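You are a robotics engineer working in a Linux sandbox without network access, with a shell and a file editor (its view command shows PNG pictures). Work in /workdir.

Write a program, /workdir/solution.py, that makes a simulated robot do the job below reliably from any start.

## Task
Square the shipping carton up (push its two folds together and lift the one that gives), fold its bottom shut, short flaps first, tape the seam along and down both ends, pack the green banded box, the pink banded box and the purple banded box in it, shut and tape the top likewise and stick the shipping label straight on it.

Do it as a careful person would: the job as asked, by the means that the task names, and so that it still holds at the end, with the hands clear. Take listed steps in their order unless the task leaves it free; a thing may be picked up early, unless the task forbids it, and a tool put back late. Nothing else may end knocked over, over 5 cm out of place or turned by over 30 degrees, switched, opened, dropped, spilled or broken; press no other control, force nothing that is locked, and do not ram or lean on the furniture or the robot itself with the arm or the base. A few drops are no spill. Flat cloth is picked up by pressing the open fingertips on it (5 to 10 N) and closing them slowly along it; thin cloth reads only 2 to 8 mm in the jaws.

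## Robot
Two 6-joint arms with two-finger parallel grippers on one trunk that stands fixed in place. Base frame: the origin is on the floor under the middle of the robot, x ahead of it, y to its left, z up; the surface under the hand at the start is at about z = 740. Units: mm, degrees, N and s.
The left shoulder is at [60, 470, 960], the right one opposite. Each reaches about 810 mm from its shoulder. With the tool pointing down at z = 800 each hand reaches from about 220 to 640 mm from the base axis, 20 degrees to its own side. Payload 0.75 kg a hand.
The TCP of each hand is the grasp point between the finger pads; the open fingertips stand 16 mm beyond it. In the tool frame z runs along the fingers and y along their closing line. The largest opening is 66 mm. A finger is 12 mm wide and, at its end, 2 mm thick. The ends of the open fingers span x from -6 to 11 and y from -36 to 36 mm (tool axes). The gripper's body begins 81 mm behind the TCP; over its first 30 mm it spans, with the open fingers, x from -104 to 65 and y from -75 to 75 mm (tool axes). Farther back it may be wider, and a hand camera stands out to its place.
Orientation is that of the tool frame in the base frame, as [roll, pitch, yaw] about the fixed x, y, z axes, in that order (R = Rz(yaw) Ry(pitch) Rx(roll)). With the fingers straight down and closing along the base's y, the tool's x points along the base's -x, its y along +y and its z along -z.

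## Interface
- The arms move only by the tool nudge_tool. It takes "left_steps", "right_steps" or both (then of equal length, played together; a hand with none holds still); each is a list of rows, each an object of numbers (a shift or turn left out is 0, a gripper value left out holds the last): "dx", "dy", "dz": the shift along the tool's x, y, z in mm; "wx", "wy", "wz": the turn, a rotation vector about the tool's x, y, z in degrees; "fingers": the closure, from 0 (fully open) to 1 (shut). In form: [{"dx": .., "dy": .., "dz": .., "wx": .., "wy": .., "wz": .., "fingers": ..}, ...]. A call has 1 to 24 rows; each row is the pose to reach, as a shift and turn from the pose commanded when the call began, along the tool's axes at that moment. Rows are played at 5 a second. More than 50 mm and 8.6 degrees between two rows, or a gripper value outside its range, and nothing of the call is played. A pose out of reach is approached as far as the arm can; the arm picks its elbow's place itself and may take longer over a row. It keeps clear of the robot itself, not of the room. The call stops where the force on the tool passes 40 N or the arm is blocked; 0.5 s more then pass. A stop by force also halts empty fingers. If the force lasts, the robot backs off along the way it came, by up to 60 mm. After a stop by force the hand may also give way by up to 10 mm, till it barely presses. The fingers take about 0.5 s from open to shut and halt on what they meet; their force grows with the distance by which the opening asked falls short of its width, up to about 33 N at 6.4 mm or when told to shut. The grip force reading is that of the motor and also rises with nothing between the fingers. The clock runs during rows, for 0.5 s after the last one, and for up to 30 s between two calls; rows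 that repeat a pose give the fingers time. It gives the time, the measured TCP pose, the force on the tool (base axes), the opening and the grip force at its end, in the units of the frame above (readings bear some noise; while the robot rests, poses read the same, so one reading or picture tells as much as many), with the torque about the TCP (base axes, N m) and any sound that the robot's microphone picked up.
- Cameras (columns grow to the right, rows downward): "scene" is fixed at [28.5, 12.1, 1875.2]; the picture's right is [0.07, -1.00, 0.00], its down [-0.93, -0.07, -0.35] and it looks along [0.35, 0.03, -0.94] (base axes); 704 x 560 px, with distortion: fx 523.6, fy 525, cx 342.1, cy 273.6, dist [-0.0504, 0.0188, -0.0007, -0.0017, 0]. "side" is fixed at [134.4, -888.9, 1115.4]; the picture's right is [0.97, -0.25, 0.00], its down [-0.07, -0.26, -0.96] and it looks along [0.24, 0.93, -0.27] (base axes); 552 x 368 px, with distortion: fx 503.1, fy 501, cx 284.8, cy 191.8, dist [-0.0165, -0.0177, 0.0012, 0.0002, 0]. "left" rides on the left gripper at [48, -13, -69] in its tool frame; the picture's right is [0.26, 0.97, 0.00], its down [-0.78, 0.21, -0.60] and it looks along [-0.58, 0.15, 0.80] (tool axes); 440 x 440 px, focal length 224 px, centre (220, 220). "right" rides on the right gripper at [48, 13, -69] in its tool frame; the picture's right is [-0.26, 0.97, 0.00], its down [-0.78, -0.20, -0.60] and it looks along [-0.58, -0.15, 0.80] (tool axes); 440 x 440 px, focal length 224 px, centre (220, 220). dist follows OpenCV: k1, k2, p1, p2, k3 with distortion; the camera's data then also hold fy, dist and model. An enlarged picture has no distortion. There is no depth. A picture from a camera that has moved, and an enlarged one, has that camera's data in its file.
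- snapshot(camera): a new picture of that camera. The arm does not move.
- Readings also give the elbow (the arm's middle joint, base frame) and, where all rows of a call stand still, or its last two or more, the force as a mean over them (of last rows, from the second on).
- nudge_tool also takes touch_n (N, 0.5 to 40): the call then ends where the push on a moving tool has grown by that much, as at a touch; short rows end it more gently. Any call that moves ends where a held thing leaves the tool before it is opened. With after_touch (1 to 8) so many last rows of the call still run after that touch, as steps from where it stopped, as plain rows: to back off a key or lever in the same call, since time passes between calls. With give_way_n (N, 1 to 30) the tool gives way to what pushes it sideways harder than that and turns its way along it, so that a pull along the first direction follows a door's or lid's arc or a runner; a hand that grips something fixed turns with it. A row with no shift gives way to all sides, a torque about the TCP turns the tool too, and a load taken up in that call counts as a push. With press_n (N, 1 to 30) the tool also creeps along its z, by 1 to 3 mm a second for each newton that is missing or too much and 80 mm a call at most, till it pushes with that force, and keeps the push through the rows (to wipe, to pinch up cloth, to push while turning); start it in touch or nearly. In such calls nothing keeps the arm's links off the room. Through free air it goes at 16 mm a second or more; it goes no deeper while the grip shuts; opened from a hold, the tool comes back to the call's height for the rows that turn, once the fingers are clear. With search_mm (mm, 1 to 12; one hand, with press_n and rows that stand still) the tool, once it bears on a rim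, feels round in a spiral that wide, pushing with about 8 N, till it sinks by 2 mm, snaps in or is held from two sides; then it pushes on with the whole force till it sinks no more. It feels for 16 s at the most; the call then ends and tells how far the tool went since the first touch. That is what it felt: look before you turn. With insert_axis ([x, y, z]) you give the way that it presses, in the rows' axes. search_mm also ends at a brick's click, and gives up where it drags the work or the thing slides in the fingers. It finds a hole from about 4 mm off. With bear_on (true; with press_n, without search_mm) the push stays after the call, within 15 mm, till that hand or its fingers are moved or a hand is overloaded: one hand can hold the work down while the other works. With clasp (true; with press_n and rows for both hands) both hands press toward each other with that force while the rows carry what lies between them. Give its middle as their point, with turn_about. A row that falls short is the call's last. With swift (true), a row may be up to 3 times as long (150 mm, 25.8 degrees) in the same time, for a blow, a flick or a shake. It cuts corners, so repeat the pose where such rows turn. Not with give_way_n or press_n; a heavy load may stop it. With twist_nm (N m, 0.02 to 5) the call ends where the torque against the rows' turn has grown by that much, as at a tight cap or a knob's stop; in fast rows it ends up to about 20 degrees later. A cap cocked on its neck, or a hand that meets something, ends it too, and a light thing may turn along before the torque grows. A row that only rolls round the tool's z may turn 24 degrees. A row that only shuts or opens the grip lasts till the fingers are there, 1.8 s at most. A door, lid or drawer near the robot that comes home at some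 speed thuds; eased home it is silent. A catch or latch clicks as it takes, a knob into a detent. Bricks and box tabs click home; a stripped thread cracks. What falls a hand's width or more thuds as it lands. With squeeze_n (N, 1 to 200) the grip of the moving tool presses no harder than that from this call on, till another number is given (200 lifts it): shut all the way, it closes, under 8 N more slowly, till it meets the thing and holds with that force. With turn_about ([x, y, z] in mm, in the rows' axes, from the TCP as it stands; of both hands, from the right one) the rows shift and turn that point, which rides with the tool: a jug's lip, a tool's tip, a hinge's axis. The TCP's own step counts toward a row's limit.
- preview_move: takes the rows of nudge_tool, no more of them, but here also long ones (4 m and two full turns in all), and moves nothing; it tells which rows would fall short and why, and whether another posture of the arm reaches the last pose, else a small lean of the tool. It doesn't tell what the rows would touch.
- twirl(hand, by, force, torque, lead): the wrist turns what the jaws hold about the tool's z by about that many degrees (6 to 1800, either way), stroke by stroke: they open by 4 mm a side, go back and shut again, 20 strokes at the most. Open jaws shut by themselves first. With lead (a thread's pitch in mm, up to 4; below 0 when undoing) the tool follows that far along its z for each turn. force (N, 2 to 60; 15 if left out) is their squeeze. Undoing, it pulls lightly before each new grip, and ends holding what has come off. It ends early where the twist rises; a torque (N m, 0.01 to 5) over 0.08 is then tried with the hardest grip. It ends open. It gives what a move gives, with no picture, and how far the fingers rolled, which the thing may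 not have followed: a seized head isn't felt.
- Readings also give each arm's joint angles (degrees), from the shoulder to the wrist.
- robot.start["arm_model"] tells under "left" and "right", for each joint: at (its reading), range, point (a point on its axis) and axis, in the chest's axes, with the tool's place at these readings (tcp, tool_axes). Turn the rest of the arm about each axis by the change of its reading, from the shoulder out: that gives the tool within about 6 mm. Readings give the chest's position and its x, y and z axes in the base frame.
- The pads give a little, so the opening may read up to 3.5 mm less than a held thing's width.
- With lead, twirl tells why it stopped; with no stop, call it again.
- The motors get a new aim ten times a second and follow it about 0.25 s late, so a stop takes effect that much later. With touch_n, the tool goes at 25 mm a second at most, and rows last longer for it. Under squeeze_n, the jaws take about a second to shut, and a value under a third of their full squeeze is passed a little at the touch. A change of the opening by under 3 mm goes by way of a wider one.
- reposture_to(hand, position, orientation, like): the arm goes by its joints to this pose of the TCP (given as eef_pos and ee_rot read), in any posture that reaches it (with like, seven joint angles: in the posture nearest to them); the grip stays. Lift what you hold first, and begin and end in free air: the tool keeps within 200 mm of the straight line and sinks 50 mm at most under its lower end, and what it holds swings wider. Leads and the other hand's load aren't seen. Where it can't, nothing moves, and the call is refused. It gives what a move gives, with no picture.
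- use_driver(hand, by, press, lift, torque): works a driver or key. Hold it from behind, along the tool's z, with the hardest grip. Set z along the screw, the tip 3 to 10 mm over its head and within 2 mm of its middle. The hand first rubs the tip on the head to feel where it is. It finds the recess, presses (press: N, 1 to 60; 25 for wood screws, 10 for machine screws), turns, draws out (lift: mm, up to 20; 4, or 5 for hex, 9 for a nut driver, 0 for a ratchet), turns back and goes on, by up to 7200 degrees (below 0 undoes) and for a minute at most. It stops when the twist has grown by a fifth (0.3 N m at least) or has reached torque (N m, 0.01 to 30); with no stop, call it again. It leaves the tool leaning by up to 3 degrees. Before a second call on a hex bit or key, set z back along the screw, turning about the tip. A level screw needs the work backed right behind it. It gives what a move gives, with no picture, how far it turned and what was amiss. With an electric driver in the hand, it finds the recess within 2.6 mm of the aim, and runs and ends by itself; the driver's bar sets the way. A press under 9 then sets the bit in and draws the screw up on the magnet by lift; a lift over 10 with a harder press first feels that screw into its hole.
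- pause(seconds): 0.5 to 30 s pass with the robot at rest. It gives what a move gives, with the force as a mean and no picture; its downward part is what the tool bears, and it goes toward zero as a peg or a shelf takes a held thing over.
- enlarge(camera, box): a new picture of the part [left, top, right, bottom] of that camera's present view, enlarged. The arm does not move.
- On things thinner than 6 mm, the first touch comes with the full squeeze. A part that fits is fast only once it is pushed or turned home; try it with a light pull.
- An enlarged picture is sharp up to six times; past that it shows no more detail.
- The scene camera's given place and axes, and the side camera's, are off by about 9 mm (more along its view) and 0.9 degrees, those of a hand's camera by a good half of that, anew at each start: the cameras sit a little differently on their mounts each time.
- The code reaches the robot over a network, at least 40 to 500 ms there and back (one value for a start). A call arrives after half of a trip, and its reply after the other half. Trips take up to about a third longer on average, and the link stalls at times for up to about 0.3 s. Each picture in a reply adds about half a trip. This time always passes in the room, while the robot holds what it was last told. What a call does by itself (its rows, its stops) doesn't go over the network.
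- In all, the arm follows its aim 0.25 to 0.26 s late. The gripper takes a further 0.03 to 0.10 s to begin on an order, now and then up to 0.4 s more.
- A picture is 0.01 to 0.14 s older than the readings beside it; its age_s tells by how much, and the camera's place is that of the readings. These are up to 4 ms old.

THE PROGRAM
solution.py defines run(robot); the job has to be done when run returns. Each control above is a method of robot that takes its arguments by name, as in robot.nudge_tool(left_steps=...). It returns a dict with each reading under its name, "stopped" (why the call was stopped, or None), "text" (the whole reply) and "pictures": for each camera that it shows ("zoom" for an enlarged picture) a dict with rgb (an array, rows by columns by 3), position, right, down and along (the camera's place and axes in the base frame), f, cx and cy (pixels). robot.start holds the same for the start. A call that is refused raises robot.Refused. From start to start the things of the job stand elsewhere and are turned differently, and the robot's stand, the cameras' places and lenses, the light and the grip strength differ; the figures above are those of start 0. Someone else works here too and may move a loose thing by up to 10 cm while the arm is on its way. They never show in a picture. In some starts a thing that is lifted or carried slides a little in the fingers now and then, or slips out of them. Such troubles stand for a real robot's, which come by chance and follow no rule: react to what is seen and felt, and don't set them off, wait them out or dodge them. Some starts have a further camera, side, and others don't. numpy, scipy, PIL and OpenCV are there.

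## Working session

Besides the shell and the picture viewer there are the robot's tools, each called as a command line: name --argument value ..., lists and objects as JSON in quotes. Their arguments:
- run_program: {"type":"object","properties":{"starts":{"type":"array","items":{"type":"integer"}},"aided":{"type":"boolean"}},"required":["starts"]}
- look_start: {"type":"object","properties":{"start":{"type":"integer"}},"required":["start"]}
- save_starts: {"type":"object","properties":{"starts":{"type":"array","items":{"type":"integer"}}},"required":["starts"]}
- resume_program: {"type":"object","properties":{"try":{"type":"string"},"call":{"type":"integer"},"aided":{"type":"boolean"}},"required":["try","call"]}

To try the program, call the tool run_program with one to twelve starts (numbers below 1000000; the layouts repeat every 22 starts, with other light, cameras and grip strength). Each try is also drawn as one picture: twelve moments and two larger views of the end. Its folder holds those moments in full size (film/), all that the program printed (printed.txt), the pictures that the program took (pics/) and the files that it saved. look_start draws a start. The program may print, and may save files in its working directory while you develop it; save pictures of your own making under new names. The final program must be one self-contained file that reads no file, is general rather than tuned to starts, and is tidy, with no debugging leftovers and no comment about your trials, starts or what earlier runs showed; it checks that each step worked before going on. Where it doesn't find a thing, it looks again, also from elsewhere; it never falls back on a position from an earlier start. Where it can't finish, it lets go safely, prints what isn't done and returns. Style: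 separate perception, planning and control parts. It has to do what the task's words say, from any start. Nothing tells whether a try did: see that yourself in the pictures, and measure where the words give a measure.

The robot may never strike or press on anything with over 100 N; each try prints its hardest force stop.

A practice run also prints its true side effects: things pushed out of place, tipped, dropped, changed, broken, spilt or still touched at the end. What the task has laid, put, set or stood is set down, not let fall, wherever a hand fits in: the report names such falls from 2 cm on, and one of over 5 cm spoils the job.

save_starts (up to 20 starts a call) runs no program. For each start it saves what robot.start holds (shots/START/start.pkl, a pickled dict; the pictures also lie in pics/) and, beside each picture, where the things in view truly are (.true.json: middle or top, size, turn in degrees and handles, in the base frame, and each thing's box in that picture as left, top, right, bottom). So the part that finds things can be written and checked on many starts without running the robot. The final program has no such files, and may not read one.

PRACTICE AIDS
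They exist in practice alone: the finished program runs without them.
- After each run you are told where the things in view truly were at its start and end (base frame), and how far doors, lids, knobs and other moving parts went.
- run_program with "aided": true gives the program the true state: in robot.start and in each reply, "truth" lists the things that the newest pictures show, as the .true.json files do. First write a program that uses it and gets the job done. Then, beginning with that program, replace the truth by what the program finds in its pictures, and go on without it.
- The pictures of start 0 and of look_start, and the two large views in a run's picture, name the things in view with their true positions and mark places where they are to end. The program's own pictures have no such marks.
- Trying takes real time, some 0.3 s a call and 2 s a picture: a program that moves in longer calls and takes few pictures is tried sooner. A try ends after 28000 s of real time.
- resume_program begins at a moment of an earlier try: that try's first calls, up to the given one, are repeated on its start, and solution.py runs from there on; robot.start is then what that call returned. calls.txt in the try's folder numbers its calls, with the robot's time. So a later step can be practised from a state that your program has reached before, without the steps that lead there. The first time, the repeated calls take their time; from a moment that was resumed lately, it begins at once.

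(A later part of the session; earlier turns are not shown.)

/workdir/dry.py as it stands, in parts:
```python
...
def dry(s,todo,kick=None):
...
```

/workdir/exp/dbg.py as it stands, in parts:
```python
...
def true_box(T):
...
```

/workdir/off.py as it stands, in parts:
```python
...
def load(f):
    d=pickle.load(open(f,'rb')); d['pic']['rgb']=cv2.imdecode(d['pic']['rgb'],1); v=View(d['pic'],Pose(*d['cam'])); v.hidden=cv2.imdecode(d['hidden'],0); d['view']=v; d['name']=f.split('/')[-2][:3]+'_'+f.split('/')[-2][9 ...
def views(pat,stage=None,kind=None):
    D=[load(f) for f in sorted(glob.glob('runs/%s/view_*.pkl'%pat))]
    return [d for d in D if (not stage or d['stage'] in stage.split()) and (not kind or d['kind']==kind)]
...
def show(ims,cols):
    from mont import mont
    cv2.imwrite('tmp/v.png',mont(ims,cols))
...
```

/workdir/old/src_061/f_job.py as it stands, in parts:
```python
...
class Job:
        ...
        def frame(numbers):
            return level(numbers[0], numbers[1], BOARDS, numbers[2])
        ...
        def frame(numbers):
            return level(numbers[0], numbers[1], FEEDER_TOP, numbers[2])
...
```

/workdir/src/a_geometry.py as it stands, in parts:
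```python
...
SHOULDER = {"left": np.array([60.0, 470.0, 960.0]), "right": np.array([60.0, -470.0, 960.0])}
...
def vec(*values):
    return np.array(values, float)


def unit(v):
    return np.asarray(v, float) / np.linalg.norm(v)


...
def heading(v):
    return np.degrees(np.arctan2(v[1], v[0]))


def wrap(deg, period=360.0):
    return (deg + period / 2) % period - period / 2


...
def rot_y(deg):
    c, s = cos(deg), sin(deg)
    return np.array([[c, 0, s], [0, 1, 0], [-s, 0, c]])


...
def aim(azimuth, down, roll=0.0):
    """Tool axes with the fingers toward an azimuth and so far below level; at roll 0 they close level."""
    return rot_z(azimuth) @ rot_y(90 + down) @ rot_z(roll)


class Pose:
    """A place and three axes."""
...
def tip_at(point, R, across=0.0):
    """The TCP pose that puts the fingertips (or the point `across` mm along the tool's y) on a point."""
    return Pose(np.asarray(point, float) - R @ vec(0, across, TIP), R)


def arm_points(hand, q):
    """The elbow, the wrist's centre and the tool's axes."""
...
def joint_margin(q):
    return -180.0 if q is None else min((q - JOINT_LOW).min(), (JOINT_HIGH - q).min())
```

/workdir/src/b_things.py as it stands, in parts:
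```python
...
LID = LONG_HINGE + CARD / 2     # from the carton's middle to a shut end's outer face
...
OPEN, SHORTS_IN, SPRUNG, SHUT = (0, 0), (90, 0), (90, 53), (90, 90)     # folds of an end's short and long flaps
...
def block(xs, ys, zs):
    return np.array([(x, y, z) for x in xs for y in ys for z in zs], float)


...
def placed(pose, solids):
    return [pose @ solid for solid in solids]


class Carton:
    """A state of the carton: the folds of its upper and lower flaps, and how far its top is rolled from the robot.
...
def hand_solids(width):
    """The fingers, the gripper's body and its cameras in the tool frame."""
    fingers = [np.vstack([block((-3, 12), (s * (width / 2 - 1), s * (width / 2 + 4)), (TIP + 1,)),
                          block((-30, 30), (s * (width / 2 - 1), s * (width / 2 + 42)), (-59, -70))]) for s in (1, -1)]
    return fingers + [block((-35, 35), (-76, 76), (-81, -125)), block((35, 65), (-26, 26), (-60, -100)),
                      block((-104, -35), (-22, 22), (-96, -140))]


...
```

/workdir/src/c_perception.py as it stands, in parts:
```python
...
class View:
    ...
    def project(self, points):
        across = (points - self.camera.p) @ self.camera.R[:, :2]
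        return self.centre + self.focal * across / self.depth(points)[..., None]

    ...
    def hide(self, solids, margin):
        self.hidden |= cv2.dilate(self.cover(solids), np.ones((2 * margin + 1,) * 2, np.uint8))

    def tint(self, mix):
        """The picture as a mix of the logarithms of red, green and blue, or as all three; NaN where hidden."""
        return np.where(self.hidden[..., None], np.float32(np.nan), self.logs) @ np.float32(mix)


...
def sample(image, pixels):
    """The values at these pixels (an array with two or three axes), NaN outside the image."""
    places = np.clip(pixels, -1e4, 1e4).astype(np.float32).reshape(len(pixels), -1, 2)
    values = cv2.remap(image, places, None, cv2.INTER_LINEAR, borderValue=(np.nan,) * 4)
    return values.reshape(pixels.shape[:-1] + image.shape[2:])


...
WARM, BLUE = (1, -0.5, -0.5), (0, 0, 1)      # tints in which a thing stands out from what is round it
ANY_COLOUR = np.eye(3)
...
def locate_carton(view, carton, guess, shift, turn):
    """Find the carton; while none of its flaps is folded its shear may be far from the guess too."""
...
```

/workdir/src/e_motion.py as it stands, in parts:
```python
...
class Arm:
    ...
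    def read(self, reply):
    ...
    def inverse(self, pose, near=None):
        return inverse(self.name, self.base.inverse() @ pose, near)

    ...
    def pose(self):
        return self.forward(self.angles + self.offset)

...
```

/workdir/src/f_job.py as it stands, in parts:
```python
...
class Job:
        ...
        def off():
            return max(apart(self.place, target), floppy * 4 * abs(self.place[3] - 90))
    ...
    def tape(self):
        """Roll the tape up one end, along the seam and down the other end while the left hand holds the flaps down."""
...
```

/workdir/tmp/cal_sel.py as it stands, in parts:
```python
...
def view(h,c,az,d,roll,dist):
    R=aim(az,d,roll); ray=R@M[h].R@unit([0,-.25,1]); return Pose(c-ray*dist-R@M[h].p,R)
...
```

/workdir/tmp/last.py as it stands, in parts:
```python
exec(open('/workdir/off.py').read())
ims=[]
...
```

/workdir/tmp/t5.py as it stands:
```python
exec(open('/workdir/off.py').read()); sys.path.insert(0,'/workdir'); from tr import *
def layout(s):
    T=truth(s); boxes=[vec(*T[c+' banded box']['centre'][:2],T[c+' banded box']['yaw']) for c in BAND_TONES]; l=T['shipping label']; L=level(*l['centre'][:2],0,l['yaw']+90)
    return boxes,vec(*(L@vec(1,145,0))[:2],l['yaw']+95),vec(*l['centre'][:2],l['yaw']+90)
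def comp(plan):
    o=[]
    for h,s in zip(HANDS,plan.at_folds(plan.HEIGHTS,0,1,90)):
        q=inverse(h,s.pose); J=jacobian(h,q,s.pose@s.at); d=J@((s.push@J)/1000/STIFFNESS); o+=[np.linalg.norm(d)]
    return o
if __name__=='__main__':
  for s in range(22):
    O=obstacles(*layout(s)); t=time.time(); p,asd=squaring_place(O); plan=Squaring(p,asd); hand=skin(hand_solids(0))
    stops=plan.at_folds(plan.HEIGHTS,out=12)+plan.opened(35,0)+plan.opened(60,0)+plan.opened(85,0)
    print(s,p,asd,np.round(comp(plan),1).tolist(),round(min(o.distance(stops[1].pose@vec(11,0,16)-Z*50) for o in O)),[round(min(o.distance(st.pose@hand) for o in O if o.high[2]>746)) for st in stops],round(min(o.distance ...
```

View /workdir/tmp/v.png

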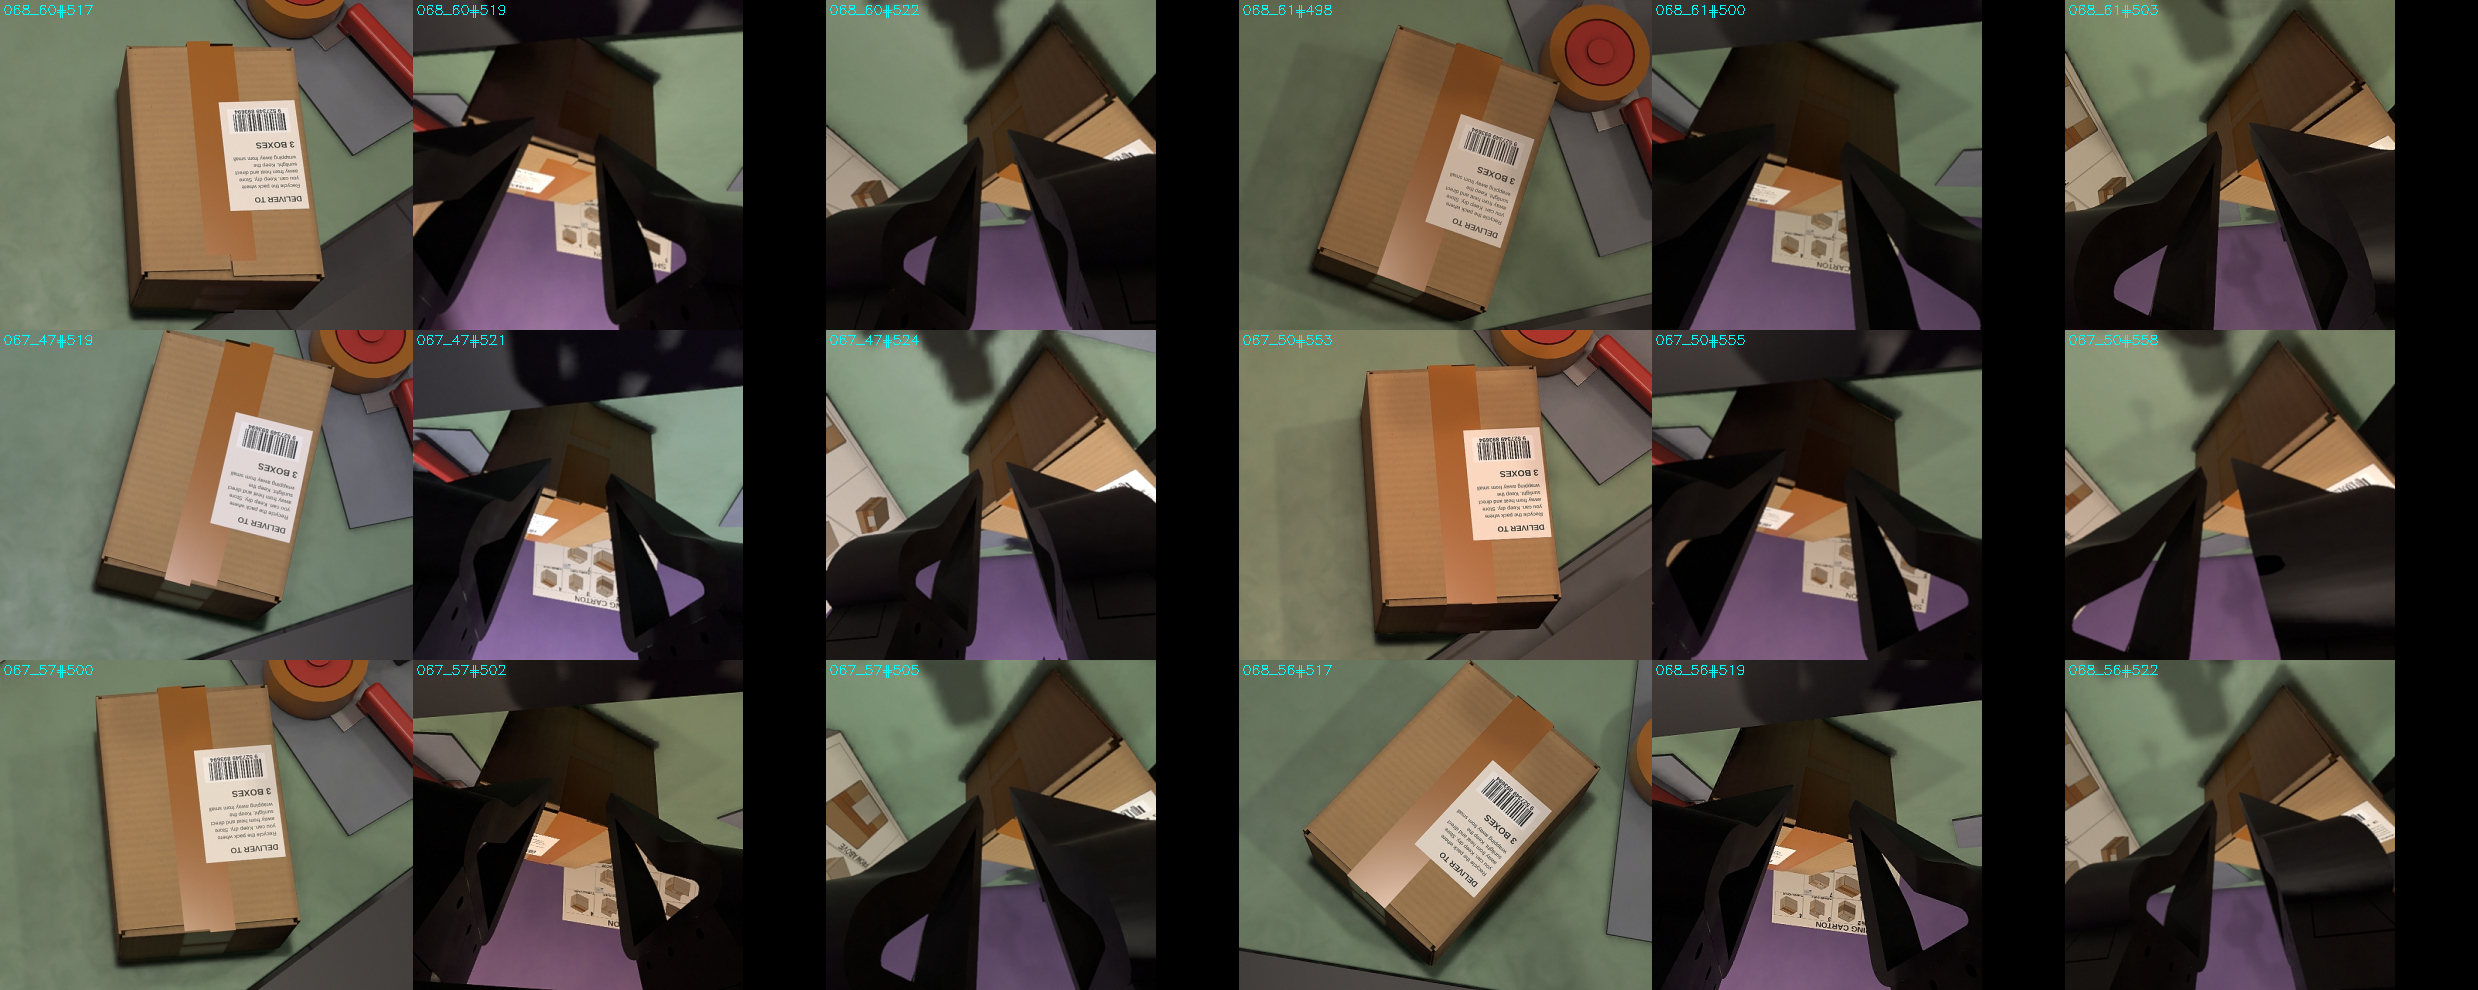

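```bash
cd /workdir && sed -n '/==== seal2/,/==== label/p' runs/068_start60/log.txt | sed -n '/>> top/,/>> tape 1/p' | grep -v ' l tip' | sed 's/ r tip//; s/  */ /g' | cut -c1-120 | awk '/heard/{printf " %s", $0; next}{printf "\n%s", $0}' | sed "s/ !! \['heard://; s/'\]//"; echo; sed -n '/==== seal /,/==== flip/p' runs/068_start64/log.txt | sed -n '/>> top/,/>> tape 1/p' | grep -v ' l tip' | sed 's/ r tip//; s/  */ /g' | cut -c1-120 | awk '/heard/{printf " %s", $0; next}{printf "\n%s", $0}' | sed "s/ !! \['heard://; s/'\]//"; sed -n 262,300p src/d_planning.py
```

```text
>> top 4.418921386983811
 #406 t876 642 -182 871 err 1.2 1.0 -1.0 r0.5 F -21 -3 2 w22.0 q 8 67 42 81 77 -37
 #407 t878 642 -182 871 err 0.7 1.4 -0.4 r0.2 F 3 0 -2 w22.0 q 8 67 42 82 77 -37
 #408 t879 630 -174 871 err 3.7 -5.2 -17.3 r0.8 F -14 -1 1 w22.0 q 8 66 47 82 76 -41 >> !! #408 ['heard: rip', 'stopped in row 3 (right hand): the force on the tool passed its limit at 40 N (the readings a
 #409 t881 630 -174 871 err -2.6 0.7 -0.8 r1.1 F 28 0 -13 w22.2 q 8 63 51 83 76 -43
 #410 t882 628 -173 871 err -2.0 -0.2 0.8 r1.3 F 29 0 -13 w22.2 q 8 62 52 83 76 -43
 #411 t886 627 -173 916 err -5.5 -1.7 -7.9 r1.7 F 11 -2 -13 w22.6 q 8 57 53 81 77 -40  snap, rip, rip
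>> tape -1 58 out -2 [ 2.2 7.8 -11.7] 22.6 rsrr
 #412 t892 604 -159 992 err -2.3 -1.8 -2.2 r0.7 F 21 4 -8 w22.6 q 12 40 65 73 67 -46
 #413 t897 536 -118 1037 err 0.6 -8.6 0.6 r2.6 F 17 6 -5 w22.4 q 22 19 85 63 46 -58
 #414 t901 494 -92 1067 err -2.8 -5.2 1.6 r1.0 F 12 6 -4 w22.1 q 32 10 92 50 34 -53
 #415 t902 494 -92 1059 err -0.6 -6.9 6.8 r2.8 F 3 0 12 w22.0 q 31 10 93 52 33 -57  rip
 #416 t903 494 -92 1064 err -2.4 -8.9 2.0 r3.4 F 5 2 2 w22.1 q 31 9 93 50 33 -55
 #417 t906 452 -67 1064 err 10.4 -21.4 4.5 r8.9 F 12 2 6 w22.3 q 36 6 98 44 27 -53
>> tape 0 -55 out 7 [-46.9 14.1 0.1] 22.3 
 #418 t908 452 -67 1072 err -7.2 -4.7 0.4 r1.3 F 3 3 -8 w21.8 q 39 5 97 43 29 -44
 #419 t910 494 -92 1072 err -5.7 -3.6 0.5 r0.7 F -11 -5 -7 w21.8 q 32 9 92 50 34 -52
 #420 t912 494 -92 1072 err -5.9 -4.0 0.2 r0.8 F -7 -3 -5 w21.8 q 32 9 92 49 35 -52
 #421 t912 494 -92 1072 err -3.3 -0.5 1.2 r0.6 F -12 -6 -6 w21.8 q 32 10 91 50 35 -51
 #422 t914 494 -92 1072 err -1.6 -1.4 -0.5 r1.0 F -7 -4 -5 w21.8 q 32 10 91 49 35 -52
 #423 t915 494 -92 1057 err 6.2 -4.7 6.8 r1.3 F 4 -1 15 w22.3 q 31 11 92 52 33 -55
 #424 t918 452 -67 1063 err 2.5 -6.0 2.0 r3.2 F 9 4 6 w22.3 q 38 7 97 46 28 -49
>> tape 0 -55 out 6 [-14.9 4.3 -0. ] 22.3 
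 #425 t920 452 -67 1072 err -2.0 0.1 0.7 r0.9 F 4 3 -7 w22.1 q 38 7 96 44 30 -45
 #426 t923 494 -92 1072 err -0.9 0.4 -0.3 r0.2 F -11 -6 -6 w22.1 q 32 11 91 50 35 -52
 #427 t925 494 -92 1057 err 5.4 -5.4 -0.3 r1.0 F 5 1 15 w24.1 q 31 11 92 52 33 -55
 #428 t928 452 -67 1056 err 1.8 -5.7 0.5 r2.0 F 8 4 9 w24.1 q 38 7 98 47 28 -49  rip
>> tape 0 -55 out -1 [-10.5 5.4 -0.7] 24.1 r
 #431 t936 452 -67 1056 err 0.2 -5.3 0.3 r1.7 F 5 2 3 w24.1 q 38 7 98 47 27 -48  rip
 #432 t940 387 -27 1059 err 1.0 -4.0 3.2 r0.8 F 7 5 7 w24.0 q 51 3 102 14 18 -16  rip
>> tape 0 0 out -2 [-4.9 2.5 3. ] 24.0 rr
 #433 t941 387 -27 1059 err 1.0 -3.9 3.3 r0.9 F 7 5 9 w24.0 q 51 3 103 14 18 -15
 #434 t945 321 13 1063 err 7.2 -2.8 3.6 r1.7 F 0 -5 10 w24.1 q 65 4 101 -36 23 34  rip, rip, rip
>> tape 0 56 out 1 [-10.6 -1.9 3.6] 24.1 rrr
 #435 t946 321 13 1063 err 6.9 -2.3 3.7 r1.7 F 0 -3 10 w24.0 q 65 4 101 -37 23 34
 #436 t950 254 53 1065 err 6.4 -2.1 -4.6 r3.7 F 1 -8 6 w22.2 q 79 8 97 -56 36 49  rip
>> tape 0 112 out 5 [-17.8 0.3 -2.6] 22.2 r
 #437 t952 254 53 1076 err -2.6 0.9 -6.0 r1.2 F 3 4 -10 w21.7 q 80 8 95 -53 36 49
 #438 t956 321 13 1077 err -1.8 2.1 -0.9 r0.7 F 6 15 -4 w21.7 q 66 3 100 -33 24 31
 #439 t958 321 13 1062 err 0.1 1.9 3.7 r1.5 F 0 5 17 w21.7 q 66 4 101 -38 22 36  rip
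 #440 t961 254 53 1064 err 7.0 -3.1 -8.6 r4.7 F 1 -7 6 w23.2 q 79 9 97 -56 35 49  rip
>> tape 0 112 out 4 [-21.3 2.3 -6. ] 23.2 rrr
 #441 t967 180 98 1041 err -0.3 0.8 -4.0 r1.4 F 2 -13 -4 w21.8 q 95 23 86 -74 58 52  rip
 #442 t972 113 139 966 err -0.1 0.4 -5.9 r1.8 F 4 -14 -1 w21.8 q 104 46 70 -86 76 43
 #443 t975 97 148 928 err 3.1 -0.1 -5.6 r1.8 F 5 -12 0 w21.8 q 106 55 64 -90 80 39
 #444 t976 100 147 923 err 1.8 -0.2 -10.4 r1.3 F -4 17 -11 w21.8 q 105 55 65 -89 79 42
 #445 t977 100 147 923 err 1.7 -1.0 -12.3 r1.8 F -4 13 -10 w21.8 q 105 55 65 -89 79 41
 #446 t978 100 147 923 err 1.7 -1.1 -14.5 r1.1 F -5 17 -12 w21.8 q 105 55 65 -88 79 42
 #447 t979 100 147 923 err 0.9 -0.6 -18.0 r1.6 F -6 18 -12 w21.8 q 105 55 66 -88 78 42
 #448 t980 113 139 923 err -4.3 -0.3 -13.1 r1.7 F -11 21 -12 w23.2 q 105 53 70 -90 78 44  snap, rip
 #449 t981 111 140 923 err -1.7 -2.6 -11.6 r1.1 F 0 -10 0 w23.1 q 105 53 69 -89 79 44
 #450 t983 118 136 917 err -2.5 -2.1 -14.0 r2.1 F -9 19 -12 w23.1 q 104 51 73 -88 75 48  snap, rip
 #451 t984 125 132 910 err -3.6 -1.9 -10.6 r3.0 F -8 19 -10 w23.1 q 103 49 75 -87 73 52
>> tape 1 8 out 1 [-2.5 4.5 -2.8] 23.1 srsr

>> top 3.5320315078148496
 #150 t384 631 -185 950 err -1.6 3.0 4.1 r0.8 F -21 -3 -2 w21.8 q 8 55 50 80 77 -36
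 #151 t384 631 -185 950 err -0.6 3.1 3.3 r0.8 F 7 1 -2 w21.8 q 8 55 50 80 77 -37
 #152 t385 631 -185 950 err -0.6 2.4 -1.9 r0.4 F 18 2 -7 w21.8 q 8 55 51 80 76 -37
 #153 t386 631 -185 950 err 0.0 0.6 -2.4 r0.3 F 20 4 -8 w21.8 q 7 55 51 80 76 -37
 #154 t388 618 -177 950 err -3.3 4.7 -4.6 r1.0 F 24 0 -10 w21.8 q 9 52 56 81 75 -39  rip
 #155 t388 614 -174 950 err -0.2 0.2 -3.2 r0.5 F 29 0 -9 w21.8 q 9 51 58 81 75 -40
 #156 t392 613 -174 995 err -2.3 -0.5 -8.4 r0.9 F 8 -2 -13 w21.8 q 9 48 56 79 76 -36  rip
>> tape -1 58 out -6 [ 1.3 4.3 -9.1] 21.8 rr
 #157 t398 594 -162 1069 err 1.5 -1.7 -4.3 r0.1 F 24 4 -3 w21.8 q 12 35 60 68 69 -38
 #158 t403 527 -121 1115 err 3.1 -5.1 2.0 r0.9 F 18 6 0 w21.8 q 22 15 76 54 51 -46
 #159 t407 488 -98 1142 err 0.6 -2.9 1.8 r0.5 F 15 8 1 w22.0 q 31 7 81 39 42 -41
 #160 t408 488 -98 1134 err -1.6 -5.3 -1.7 r2.1 F 11 6 6 w22.0 q 32 7 83 39 41 -44  rip
 #161 t409 488 -98 1132 err -1.3 -6.1 1.1 r2.2 F 10 6 8 w22.0 q 31 7 84 39 41 -44
 #162 t412 446 -72 1131 err 1.9 -9.2 1.9 r2.8 F 10 5 8 w22.0 q 38 3 88 32 36 -36  rip
>> tape 0 -55 out -1 [-14.3 8.4 0.2] 22.0 r
 #163 t414 446 -72 1147 err -1.5 -4.8 1.9 r0.6 F 0 2 -10 w22.0 q 38 3 86 32 38 -33
 #164 t416 488 -98 1147 err -1.9 -4.2 5.5 r0.6 F -12 -6 -10 w22.0 q 31 7 81 38 43 -40
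 #165 t417 488 -98 1147 err -1.9 -4.1 5.8 r0.7 F -6 -4 -6 w22.0 q 31 7 81 38 43 -40
 #166 t418 488 -98 1147 err -0.5 -2.4 2.3 r0.3 F -11 -8 -10 w22.0 q 32 7 80 37 43 -39
 #167 t419 488 -98 1147 err -0.6 0.1 1.0 r0.2 F -12 -7 -10 w22.0 q 32 8 80 38 43 -40
 #168 t421 488 -98 1132 err 4.1 -3.4 -2.1 r1.3 F 6 3 14 w21.7 q 32 8 83 39 40 -43  rip
 #169 t424 446 -72 1129 err 2.7 -7.8 2.0 r3.0 F 10 3 14 w21.7 q 38 3 88 32 36 -36  rip
>> tape 0 -55 out -3 [-15. 6.8 0.1] 21.7 rrr
 #172 t433 446 -72 1129 err 0.7 -6.8 1.5 r2.4 F 3 -1 6 w21.7 q 38 3 89 33 36 -36
 #173 t436 381 -33 1133 err 1.3 -4.4 1.5 r1.6 F 7 6 9 w21.7 q 52 -1 93 8 29 -13  rip, rip, rip
>> tape 0 0 out -3 [-8. 3.7 1. ] 21.7 rrr
 #174 t437 381 -33 1133 err 1.1 -4.4 1.5 r1.6 F 7 6 8 w21.7 q 52 -1 93 8 29 -13
 #175 t441 316 7 1136 err 3.3 -3.0 0.7 r2.0 F -1 -7 3 w21.7 q 66 0 92 -24 32 16  rip, rip
>> tape 0 56 out -2 [-10.4 0.8 0.8] 21.7 rr
 #176 t442 316 7 1136 err 3.4 -3.0 0.7 r2.0 F -1 -6 3 w21.7 q 66 0 92 -24 32 16
 #177 t446 250 47 1135 err 1.2 -0.6 -0.9 r2.1 F -1 -10 2 w21.7 q 80 5 88 -45 41 34  rip, rip, rip
>> tape 0 112 out -1 [-7.5 -0.7 -0.1] 21.7 rrr
 #178 t451 175 93 1112 err -4.9 1.9 3.2 r1.6 F 3 -15 -8 w21.7 q 97 18 78 -69 60 38  rip
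 #179 t457 110 132 1038 err -5.4 2.9 4.0 r2.0 F 3 -9 -2 w21.7 q 106 39 68 -85 75 32
 #180 t459 97 140 1010 err -5.4 3.2 3.1 r2.0 F 4 -12 -3 w21.7 q 107 45 66 -90 78 30
 #181 t460 97 140 997 err -4.9 3.3 2.8 r2.3 F 0 2 1 w21.7 q 107 46 66 -90 79 32
 #182 t461 97 140 997 err -4.6 2.8 -1.4 r1.7 F -2 6 -8 w21.7 q 107 46 67 -90 78 31
 #183 t462 97 140 997 err -1.9 1.5 -4.1 r1.0 F -3 8 -10 w21.7 q 107 46 67 -89 78 31
 #184 t463 97 140 997 err -0.9 0.9 -1.1 r0.4 F -1 2 -12 w21.7 q 107 46 66 -88 78 31
 #185 t464 110 132 997 err -1.2 0.8 3.5 r1.0 F -12 23 -10 w21.7 q 106 43 71 -90 77 33  rip
 #186 t465 109 133 997 err 0.6 -1.9 2.6 r1.1 F 1 -11 -2 w21.7 q 106 43 70 -89 78 33
 #187 t468 109 133 975 err 0.3 -1.0 6.9 r1.4 F -6 6 0 w21.7 q 106 45 71 -90 78 36
 #188 t470 109 133 956 err -0.0 -1.0 6.9 r1.2 F -6 4 0 w21.7 q 106 47 71 -90 78 38  rip
>> tape 1 8 out 1 [-0.5 0.9 6.8] 21.7 rr    return Stop(stop.pose, stop.fingers, stop.push - pose.R @ Y * side_force, stop.at)


def on_right_flap(pose, angle, force=0.0, gap=0.0):
    return touch(pose, *flap_spot(-X, angle, 46, 25, gap), aim(0, 30), force)


# -- Taping
GUN_GRIP = Pose((-45, -20.5, 26), aim(0, 58, 180))      # the TCP in the gun's frame
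GUN_WEIGHT, GUN_CENTRE = 2.6, vec(20, -12, 29)
ON_END, ON_TOP = HALF_LENGTH + CARD + ROLLER_RADIUS, LID + ROLLER_RADIUS     # where the roller's axle runs


def gun_frame(place):
    return level(place[0], place[1], BOARDS, place[2])


def raising_gun(gun, grip, clear=0.0):
    """TCP poses that stand the lying gun up on its nose, and one in the air from which it reaches the carton."""
    gun = gun.turned(rot_z(min(0, 10 - heading(gun.R[:, 0]))), gun.p)       # keeps the wrist from going straight
    gun = gun.shifted(X * max(0, 392 - gun.p[0]))                           # and the hand off the robot's plate
    nose, azimuth = gun @ NOSE, heading(gun.R[:, 0])

    def held(pitch, yaw, at):
        R = rot_z(yaw) @ rot_y(pitch)
        return Pose(at - R @ NOSE, R) @ grip
    pivot = [held(60 * t, azimuth - (azimuth + 15) * t * t, nose + X * (470 - nose[0]) * t + Z * clear * min(1, 3 * t))
             for t in np.linspace(0, 1, 7)]
    return pivot, held(70, -60, vec(460, nose[1] + 10, BOARDS + 64))


def rolling(pose, grip, x, z, lean, y=0.0):
    """The gun over the carton's seam with its roller at (x, z), the handle leaning back by `lean`."""
    forward_axis = -(sin(lean) * X + cos(lean) * Z)
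    R = np.c_[forward_axis, np.cross(Y, forward_axis), Y]
    return Stop(pose @ Pose(vec(x, y, z) - R @ ROLLER, R) @ grip, at=grip.inverse() @ ROLLER)


class Face:
```

```bash
cd /workdir && cat > tmp/t6.py <<'E'
exec(open('/workdir/off.py').read())
log=lambda *a:None
def fit(d):
    K,th=true_box(d['T']); c=Carton(SHUT,SHUT); return c,locate_carton(d['view'],c,vec(*K.p[:2],heading(K.R[:,0])+180*(K.R[1,0]<0),90),21,8)
def rect(v,frame,xs,ys,s=2):
    g=np.stack(np.meshgrid(np.arange(*xs,1/s),np.arange(*ys,1/s)),-1); P=frame@np.c_[g.reshape(-1,2),np.zeros(g.size//2)]
    return v.project(P).reshape(g.shape).astype(np.float32)
ims=[]
for r in sorted(glob.glob('runs/06[2378]*')):
    F=sorted(glob.glob(r+'/view_*.pkl')); D=[(f,pickle.load(open(f,'rb'))['stage']) for f in F]
    for st in ('flip','label'):
        f=[f for f,s in D if s==st]
        if not f: continue
        d=load(f[0])
        try: K,th=true_box(d['T']); az=heading(K.R[:,0]); az=147+wrap(az-147,180)
        except Exception: continue
        c=Carton(SHUT,SHUT if st=='label' else OPEN); s=locate_carton(d['view'],c,vec(*K.p[:2],az,90),21,8)
        fr=c.pose(s.numbers)@Pose(Z*LID); m=rect(d['view'],fr,(-135,135),(-45,45),1)
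        im=cv2.remap(d['pic']['rgb'][...,::-1].copy(),m,None,cv2.INTER_LINEAR); cv2.putText(im,d['name']+st[0],(20,12),0,.4,(255,255,0)); ims.append(im)
show(ims,6)
E
OMP_NUM_THREADS=1 python3 tmp/t6.py
```

```text
(no output)
```

View /workdir/tmp/v.png

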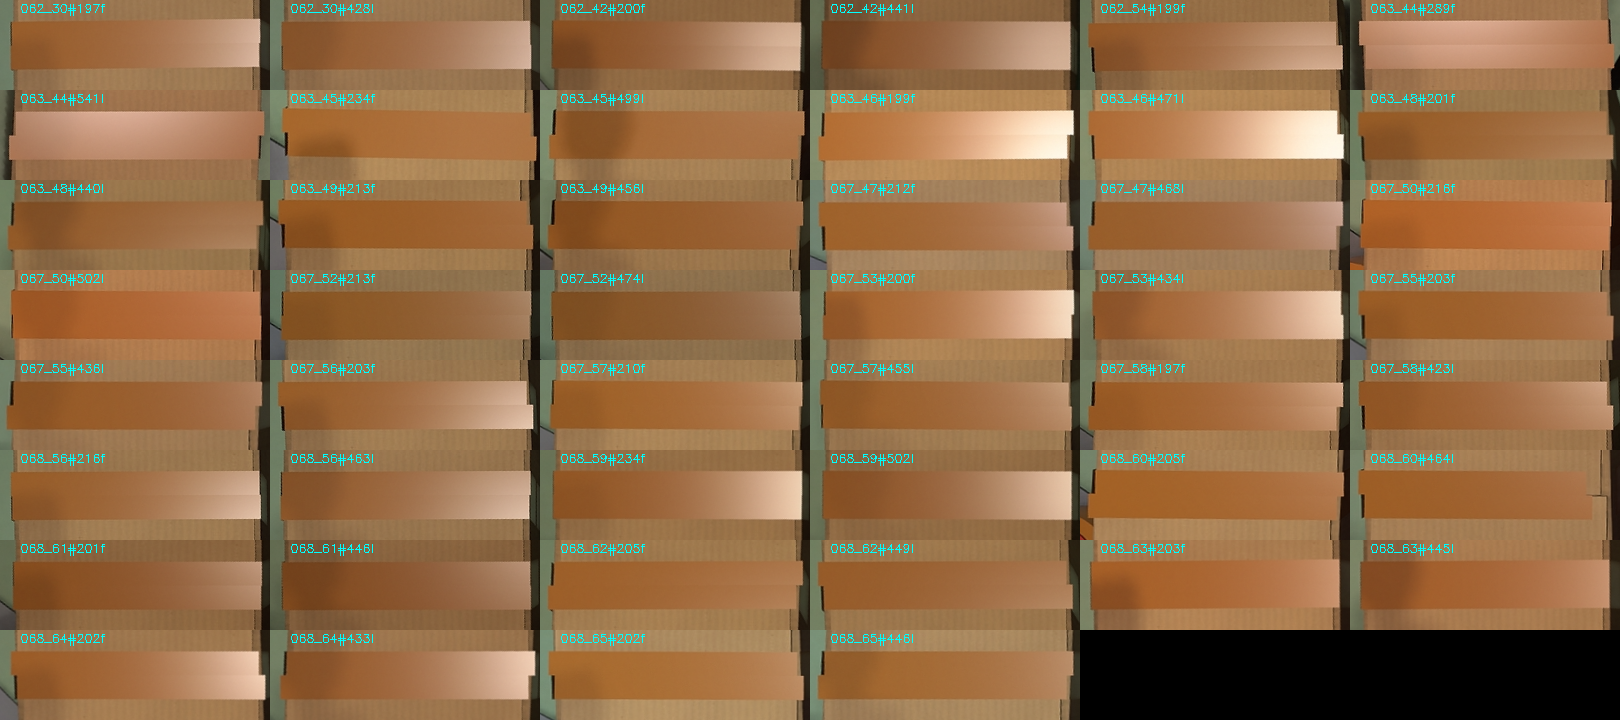

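```bash
cd /workdir && cat > tmp/t7.py <<'E'
exec(open('/workdir/tmp/t6.py').read().split('ims=[]')[0])
ims=[]; W=[]
for r in sorted(glob.glob('runs/06[2378]*')):
    F=sorted(glob.glob(r+'/view_*.pkl'))[-3:]; D=[load(f) for f in F]
    if D[0]['stage']!='last': continue
    K,th=true_box(D[0]['T']); az=147+wrap(heading(K.R[:,0])-147,180)
    c=Carton(SHUT,SHUT); s=locate_carton(D[0]['view'],c,vec(*K.p[:2],az,90),21,8); pose=c.pose(s.numbers)
    for d,side in ((D[2],-1),(D[1],1)):
        fr=pose@Pose(X*side*123.5,np.c_[side*Y,-Z,np.cross(side*Y,-Z)]); m=rect(d['view'],fr,(-50,50),(-75,75),1.2)
        L=cv2.remap(cv2.GaussianBlur(d['view'].logs,(0,0),1),m,None,cv2.INTER_LINEAR); L=L-np.median(L[20:-20,np.r_[0:20,-20:0]].reshape(-1,3),axis=0)
        ch=L-L.mean(2,keepdims=True); im=np.clip(128+L*150+ch*600,0,255).astype(np.uint8)[...,::-1].copy(); cv2.putText(im,d['name'][1:6]+' %d'%side,(2,10),0,.4,(255,255,0)); ims.append(im)
show(ims,14)
E
OMP_NUM_THREADS=1 python3 tmp/t7.py
```

```text
(no output)
```

View /workdir/tmp/v.png

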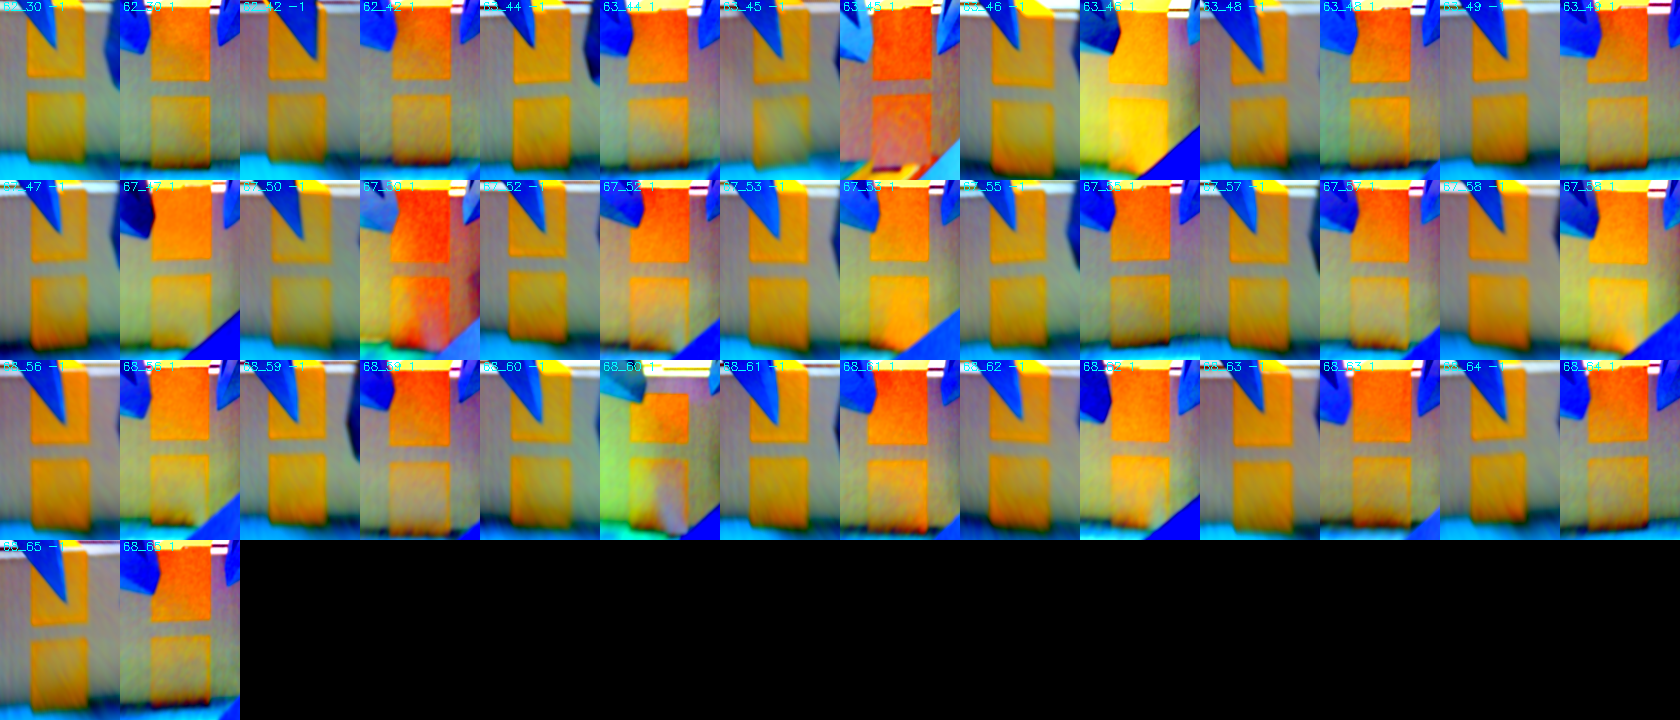

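```bash
cd /workdir && cat > tmp/t8.py <<'E'
exec(open('/workdir/tmp/t6.py').read().split('ims=[]')[0])
import warnings; warnings.simplefilter('ignore')
def meas(view,frame,stations,y0=0):
    logs=view.tint(ANY_COLOUR)
    patch=block(np.arange(-4,5,2.),(-2,0,2),(0,))
    def colour(y): return np.nanmean(sample(logs,view.project(frame@(patch+np.array([vec(x,y+y0,0) for x in stations])[:,None]).reshape(-1,3)).reshape(len(stations),-1,2)),axis=1)
    return np.nanmean([colour(s*14)-colour(s*34) for s in (1,-1)],axis=0)
A=[];B=[];WA=[];WB=[]
for r in sorted(glob.glob('runs/06[2378]*')):
    F=sorted(glob.glob(r+'/view_*.pkl')); D=[(f,pickle.load(open(f,'rb'))['stage']) for f in F]
    for st in ('flip','label'):
        f=[f for f,s in D if s==st]
        if not f: continue
        d=load(f[0])
        try: K,th=true_box(d['T']); az=heading(K.R[:,0]); az=147+wrap(az-147,180)
        except Exception: continue
        c=Carton(SHUT,SHUT if st=='label' else OPEN); s=locate_carton(d['view'],c,vec(*K.p[:2],az,90),21,8)
        fr=c.pose(s.numbers)@Pose(Z*LID); A.append((d['name'],meas(d['view'],fr,range(-110,111,20))))
        logs=d['view'].tint(ANY_COLOUR); patch=block(np.arange(-4,5,2.),(-2,0,2),(0,)); st_=range(-110,111,20)
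        def colour(y): return np.nanmean(sample(logs,d['view'].project(fr@(patch+np.array([vec(x,y,0) for x in st_])[:,None]).reshape(-1,3)).reshape(12,-1,2)),axis=1)
        B.append((d['name'],np.nanmean([colour(s*40)-colour(s*60) for s in (1,-1)],axis=0)))
    D=[load(f) for f in F[-3:]]
    if D[0]['stage']!='last': continue
    K,th=true_box(D[0]['T']); az=147+wrap(heading(K.R[:,0])-147,180)
    c=Carton(SHUT,SHUT); s=locate_carton(D[0]['view'],c,vec(*K.p[:2],az,90),21,8); pose=c.pose(s.numbers)
    for d,side in ((D[2],-1),(D[1],1)):
        fr=pose@Pose(X*side*123.5,rot_y(-90)); WA.append((d['name'],meas(d['view'],fr,(16,36,56))))
        WB.append((d['name'],meas(d['view'],fr,(0,))))
pickle.dump((A,B,WA,WB),open('tmp/tape.pkl','wb'))
np.set_printoptions(precision=3)
for nm,S in (('lid',A),('bare',B),('wall',WA),('wallbare',WB)):
  for dim in (0,.7,.9,1):
    v=[(np.linalg.norm(e-dim*e.mean()),n,k) for n,E in S for k,e in enumerate(E) if np.isfinite(e).all()]; v.sort(reverse='bare' in nm)
    print(nm,dim,len(v),' '.join('%.3f(%s,%d)'%(a,n[1:6],k) for a,n,k in v[:6]),'p5 %.3f'%v[len(v)//20][0])
E
OMP_NUM_THREADS=1 python3 tmp/t8.py
```

```text
lid 0 552 0.016(68_60,11) 0.062(62_42,5) 0.064(62_30,7) 0.064(68_63,9) 0.064(68_62,9) 0.065(63_48,9) p5 0.084
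lid 0.7 552 0.016(68_60,11) 0.050(62_30,7) 0.051(63_46,4) 0.052(68_59,6) 0.052(67_47,9) 0.053(67_53,6) p5 0.060
lid 0.9 552 0.016(68_60,11) 0.044(67_52,11) 0.045(62_42,6) 0.046(62_54,6) 0.046(68_61,8) 0.046(67_56,7) p5 0.051
lid 1 552 0.016(68_60,11) 0.040(67_52,11) 0.043(68_62,11) 0.043(62_42,6) 0.044(62_54,6) 0.044(67_56,7) p5 0.049
bare 0 552 0.106(63_45,1) 0.101(68_63,3) 0.095(67_53,4) 0.092(63_49,4) 0.090(62_42,3) 0.086(63_45,2) p5 0.046
bare 0.7 552 0.032(63_45,1) 0.031(68_63,3) 0.029(67_53,4) 0.028(63_49,4) 0.027(62_42,3) 0.026(63_45,2) p5 0.014
bare 0.9 552 0.011(63_49,4) 0.011(68_63,3) 0.011(63_45,1) 0.011(67_53,1) 0.010(67_53,4) 0.010(67_52,2) p5 0.007
bare 1 552 0.009(67_52,2) 0.008(68_59,2) 0.008(63_48,2) 0.008(68_64,0) 0.007(68_61,2) 0.007(67_53,1) p5 0.005
wall 0 49 0.135(67_50,0) 0.177(63_45,0) 0.201(62_42,1) 0.209(62_42,0) 0.211(63_49,0) 0.215(68_65,0) p5 0.201
wall 0.7 49 0.119(67_50,0) 0.143(63_45,0) 0.172(62_42,1) 0.178(62_42,0) 0.181(68_65,0) 0.185(67_47,0) p5 0.172
wall 0.9 49 0.117(67_50,0) 0.140(63_45,0) 0.169(62_42,1) 0.175(62_42,0) 0.178(68_65,0) 0.178(67_47,0) p5 0.169
wall 1 49 0.117(67_50,0) 0.140(63_45,0) 0.168(62_42,1) 0.175(62_42,0) 0.177(68_65,0) 0.177(67_47,0) p5 0.168
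wallbare 0 44 0.166(63_46,0) 0.164(67_52,0) 0.103(67_58,0) 0.103(63_45,0) 0.079(62_30,0) 0.071(68_62,0) p5 0.103
wallbare 0.7 44 0.114(67_52,0) 0.064(62_30,0) 0.059(63_46,0) 0.047(68_59,0) 0.043(68_65,0) 0.043(68_62,0) p5 0.059
wallbare 0.9 44 0.109(67_52,0) 0.062(62_30,0) 0.047(68_59,0) 0.043(68_65,0) 0.040(68_59,0) 0.039(68_62,0) p5 0.047
wallbare 1 44 0.108(67_52,0) 0.062(62_30,0) 0.047(68_59,0) 0.043(68_65,0) 0.040(68_59,0) 0.039(68_63,0) p5 0.047
```

```bash
cd /workdir && sed -n 1,41p src/d_planning.py; cat > tmp/t9.py <<'E'
exec(open('/workdir/dry.py').read().split('class Fake')[0])
d=load(sorted(glob.glob('runs/068_start60/view_*.pkl'))[-1]); v=d['view']
c=Carton(SHUT,SHUT); out=[]
for h,side in (('left',1),('right',-1)):
  mount=Pose(*d['mounts'][h]); out=[]
  for x in (150,165,180,200):
   for y in (-20,0,20,40):
    for z in (70,90,110,130):
     for az in (-40,-20,0,20,40):
      for pitch in (60,70,80):
        worst=1e9
        for pl in ((355,-28,147),(365,-38,143),(345,-18,151)):
            pose=c.pose((*pl,90)); T=pose@tip_at((side*x,y,z),aim(az+90+90*side,pitch)); q=inverse(h,T)
            if q is None or joint_margin(q)<10 or abs(q[4])<15 or np.linalg.norm(arm_points(h,q)[1]-SHOULDER[h])>575: worst=-1; break
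            v.camera=T@mount; v.hidden[:]=0; v.hide(placed(T,hand_solids(66)[:2]),8)
            P=pose@block((side*123.5,),(-38,0,38),(5,35,68)); u=v.project(P)
            if not np.isfinite(sample(v.tint(WARM),u[:,None])).all() or u.min()<15 or u.max()>425: worst=-1; break
            e=unit(v.camera.p-P[4]); worst=min(worst,(e@pose.R[:,0]*side)/np.linalg.norm(v.camera.p-P[4])*224)
        if worst>0: out.append((round(worst,2),x,y,z,az,pitch))
  print(h,len(out),sorted(out)[::-1][:14])
E
OMP_NUM_THREADS=1 python3 tmp/t9.py
```

```text
# ---------------------------------------------------------------------------
# Planning: where the hands go
# ---------------------------------------------------------------------------
class Stop:
    """A waypoint: a pose, a finger closure, and a push (N) that the point `at` (tool frame) is to exert there."""

    def __init__(self, pose, fingers=None, push=(0, 0, 0), at=(0, 0, TIP)):
        self.pose, self.fingers, self.push, self.at = pose, fingers, np.array(push, float), np.array(at, float)

    def toward(self, other, t):
        return Stop(self.pose.toward(other.pose, t), other.fingers, self.push + (other.push - self.push) * t, other.at)

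    def shifted(self, d):
        return Stop(self.pose.shifted(d), self.fingers, self.push, self.at)


SIDE = {"left": 1.0, "right": -1.0}
REST = {h: tip_at((320, s * 320, 1080), aim(-s * 50, 70)) for h, s in SIDE.items()}       # beside the carton
TUCKED = {h: tip_at((150, s * 190, 1010), aim(-s * 72, 85)) for h, s in SIDE.items()}     # out of the scene camera's way
# Where each thing is looked for first: the middle of a stretch of table, and how far the stretch reaches
STRETCHES = {"green": (vec(490, 440, 0), 220), "pink": (vec(490, 440, 0), 220), "purple": (vec(490, 440, 0), 220),
             "gun": (vec(440, -270, 8), 175), "label": (vec(440, -410, 0), 175)}
# The tool's azimuth, pitch and roll, and the camera's distance, for the views that calibrate each arm
CALIBRATION_VIEWS = {
    "left": ((-100, 30, -150, 340), (-80, 30, 180, 340), (-160, 105, -150, 270), (0, 60, -60, 340),
             (20, 30, 180, 340), (-20, 30, 180, 340), (100, 105, -90, 270), (-120, 75, -30, 270)),
    "right": ((120, 60, 60, 340), (80, 60, -90, 340), (0, 45, 150, 270), (20, 30, 180, 340),
              (0, 30, 180, 340), (-160, 105, 180, 270), (100, 45, 180, 270), (80, 30, 180, 340))}


def looking_at(point, R, mount, distance):
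    """The TCP pose with these axes whose camera has the point a little above its picture's middle."""
    return Pose(point - R @ (mount @ (unit((0, -0.25, 1)) * distance)), R)


def closure(width):
    return 1 - width / 66.0


left 351 [(np.float64(1.19), 165, 0, 70, 0, 60), (np.float64(1.14), 180, 0, 70, 0, 60), (np.float64(1.11), 165, -20, 70, -20, 60), (np.float64(1.09), 165, 0, 70, 0, 70), (np.float64(1.08), 180, -20, 70, -20, 60), (np.float64(1.07), 200, 0, 70, 0, 60), (np.float64(1.07), 180, 0, 70, 0, 70), (np.float64(1.07), 165, 20, 70, 20, 60), (np.float64(1.05), 180, 20, 70, 20, 60), (np.float64(1.03), 200, -20, 70, -20, 60), (np.float64(1.02), 200, 0, 70, 0, 70), (np.float64(1.02), 165, 0, 90, 0, 60), (np.float64(1.02), 165, -20, 70, -20, 70), (np.float64(1.02), 150, -20, 90, 20, 60)]
right 103 [(np.float64(1.08), 150, 20, 70, -20, 60), (np.float64(1.07), 165, 20, 70, -20, 60), (np.float64(0.99), 165, 20, 70, -20, 70), (np.float64(0.97), 150, 20, 70, -20, 70), (np.float64(0.96), 180, 40, 70, -20, 60), (np.float64(0.93), 200, 40, 70, -20, 60), (np.float64(0.93), 165, 20, 90, -20, 60), (np.float64(0.92), 150, 20, 90, -20, 60), (np.float64(0.91), 180, 20, 70, -20, 80), (np.float64(0.9), 180, 40, 70, -20, 70), (np.float64(0.9), 165, 0, 90, -40, 60), (np.float64(0.89), 200, 40, 70, -20, 70), (np.float64(0.89), 165, 20, 70, -20, 80), (np.float64(0.86), 150, 0, 90, -40, 60)]
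```

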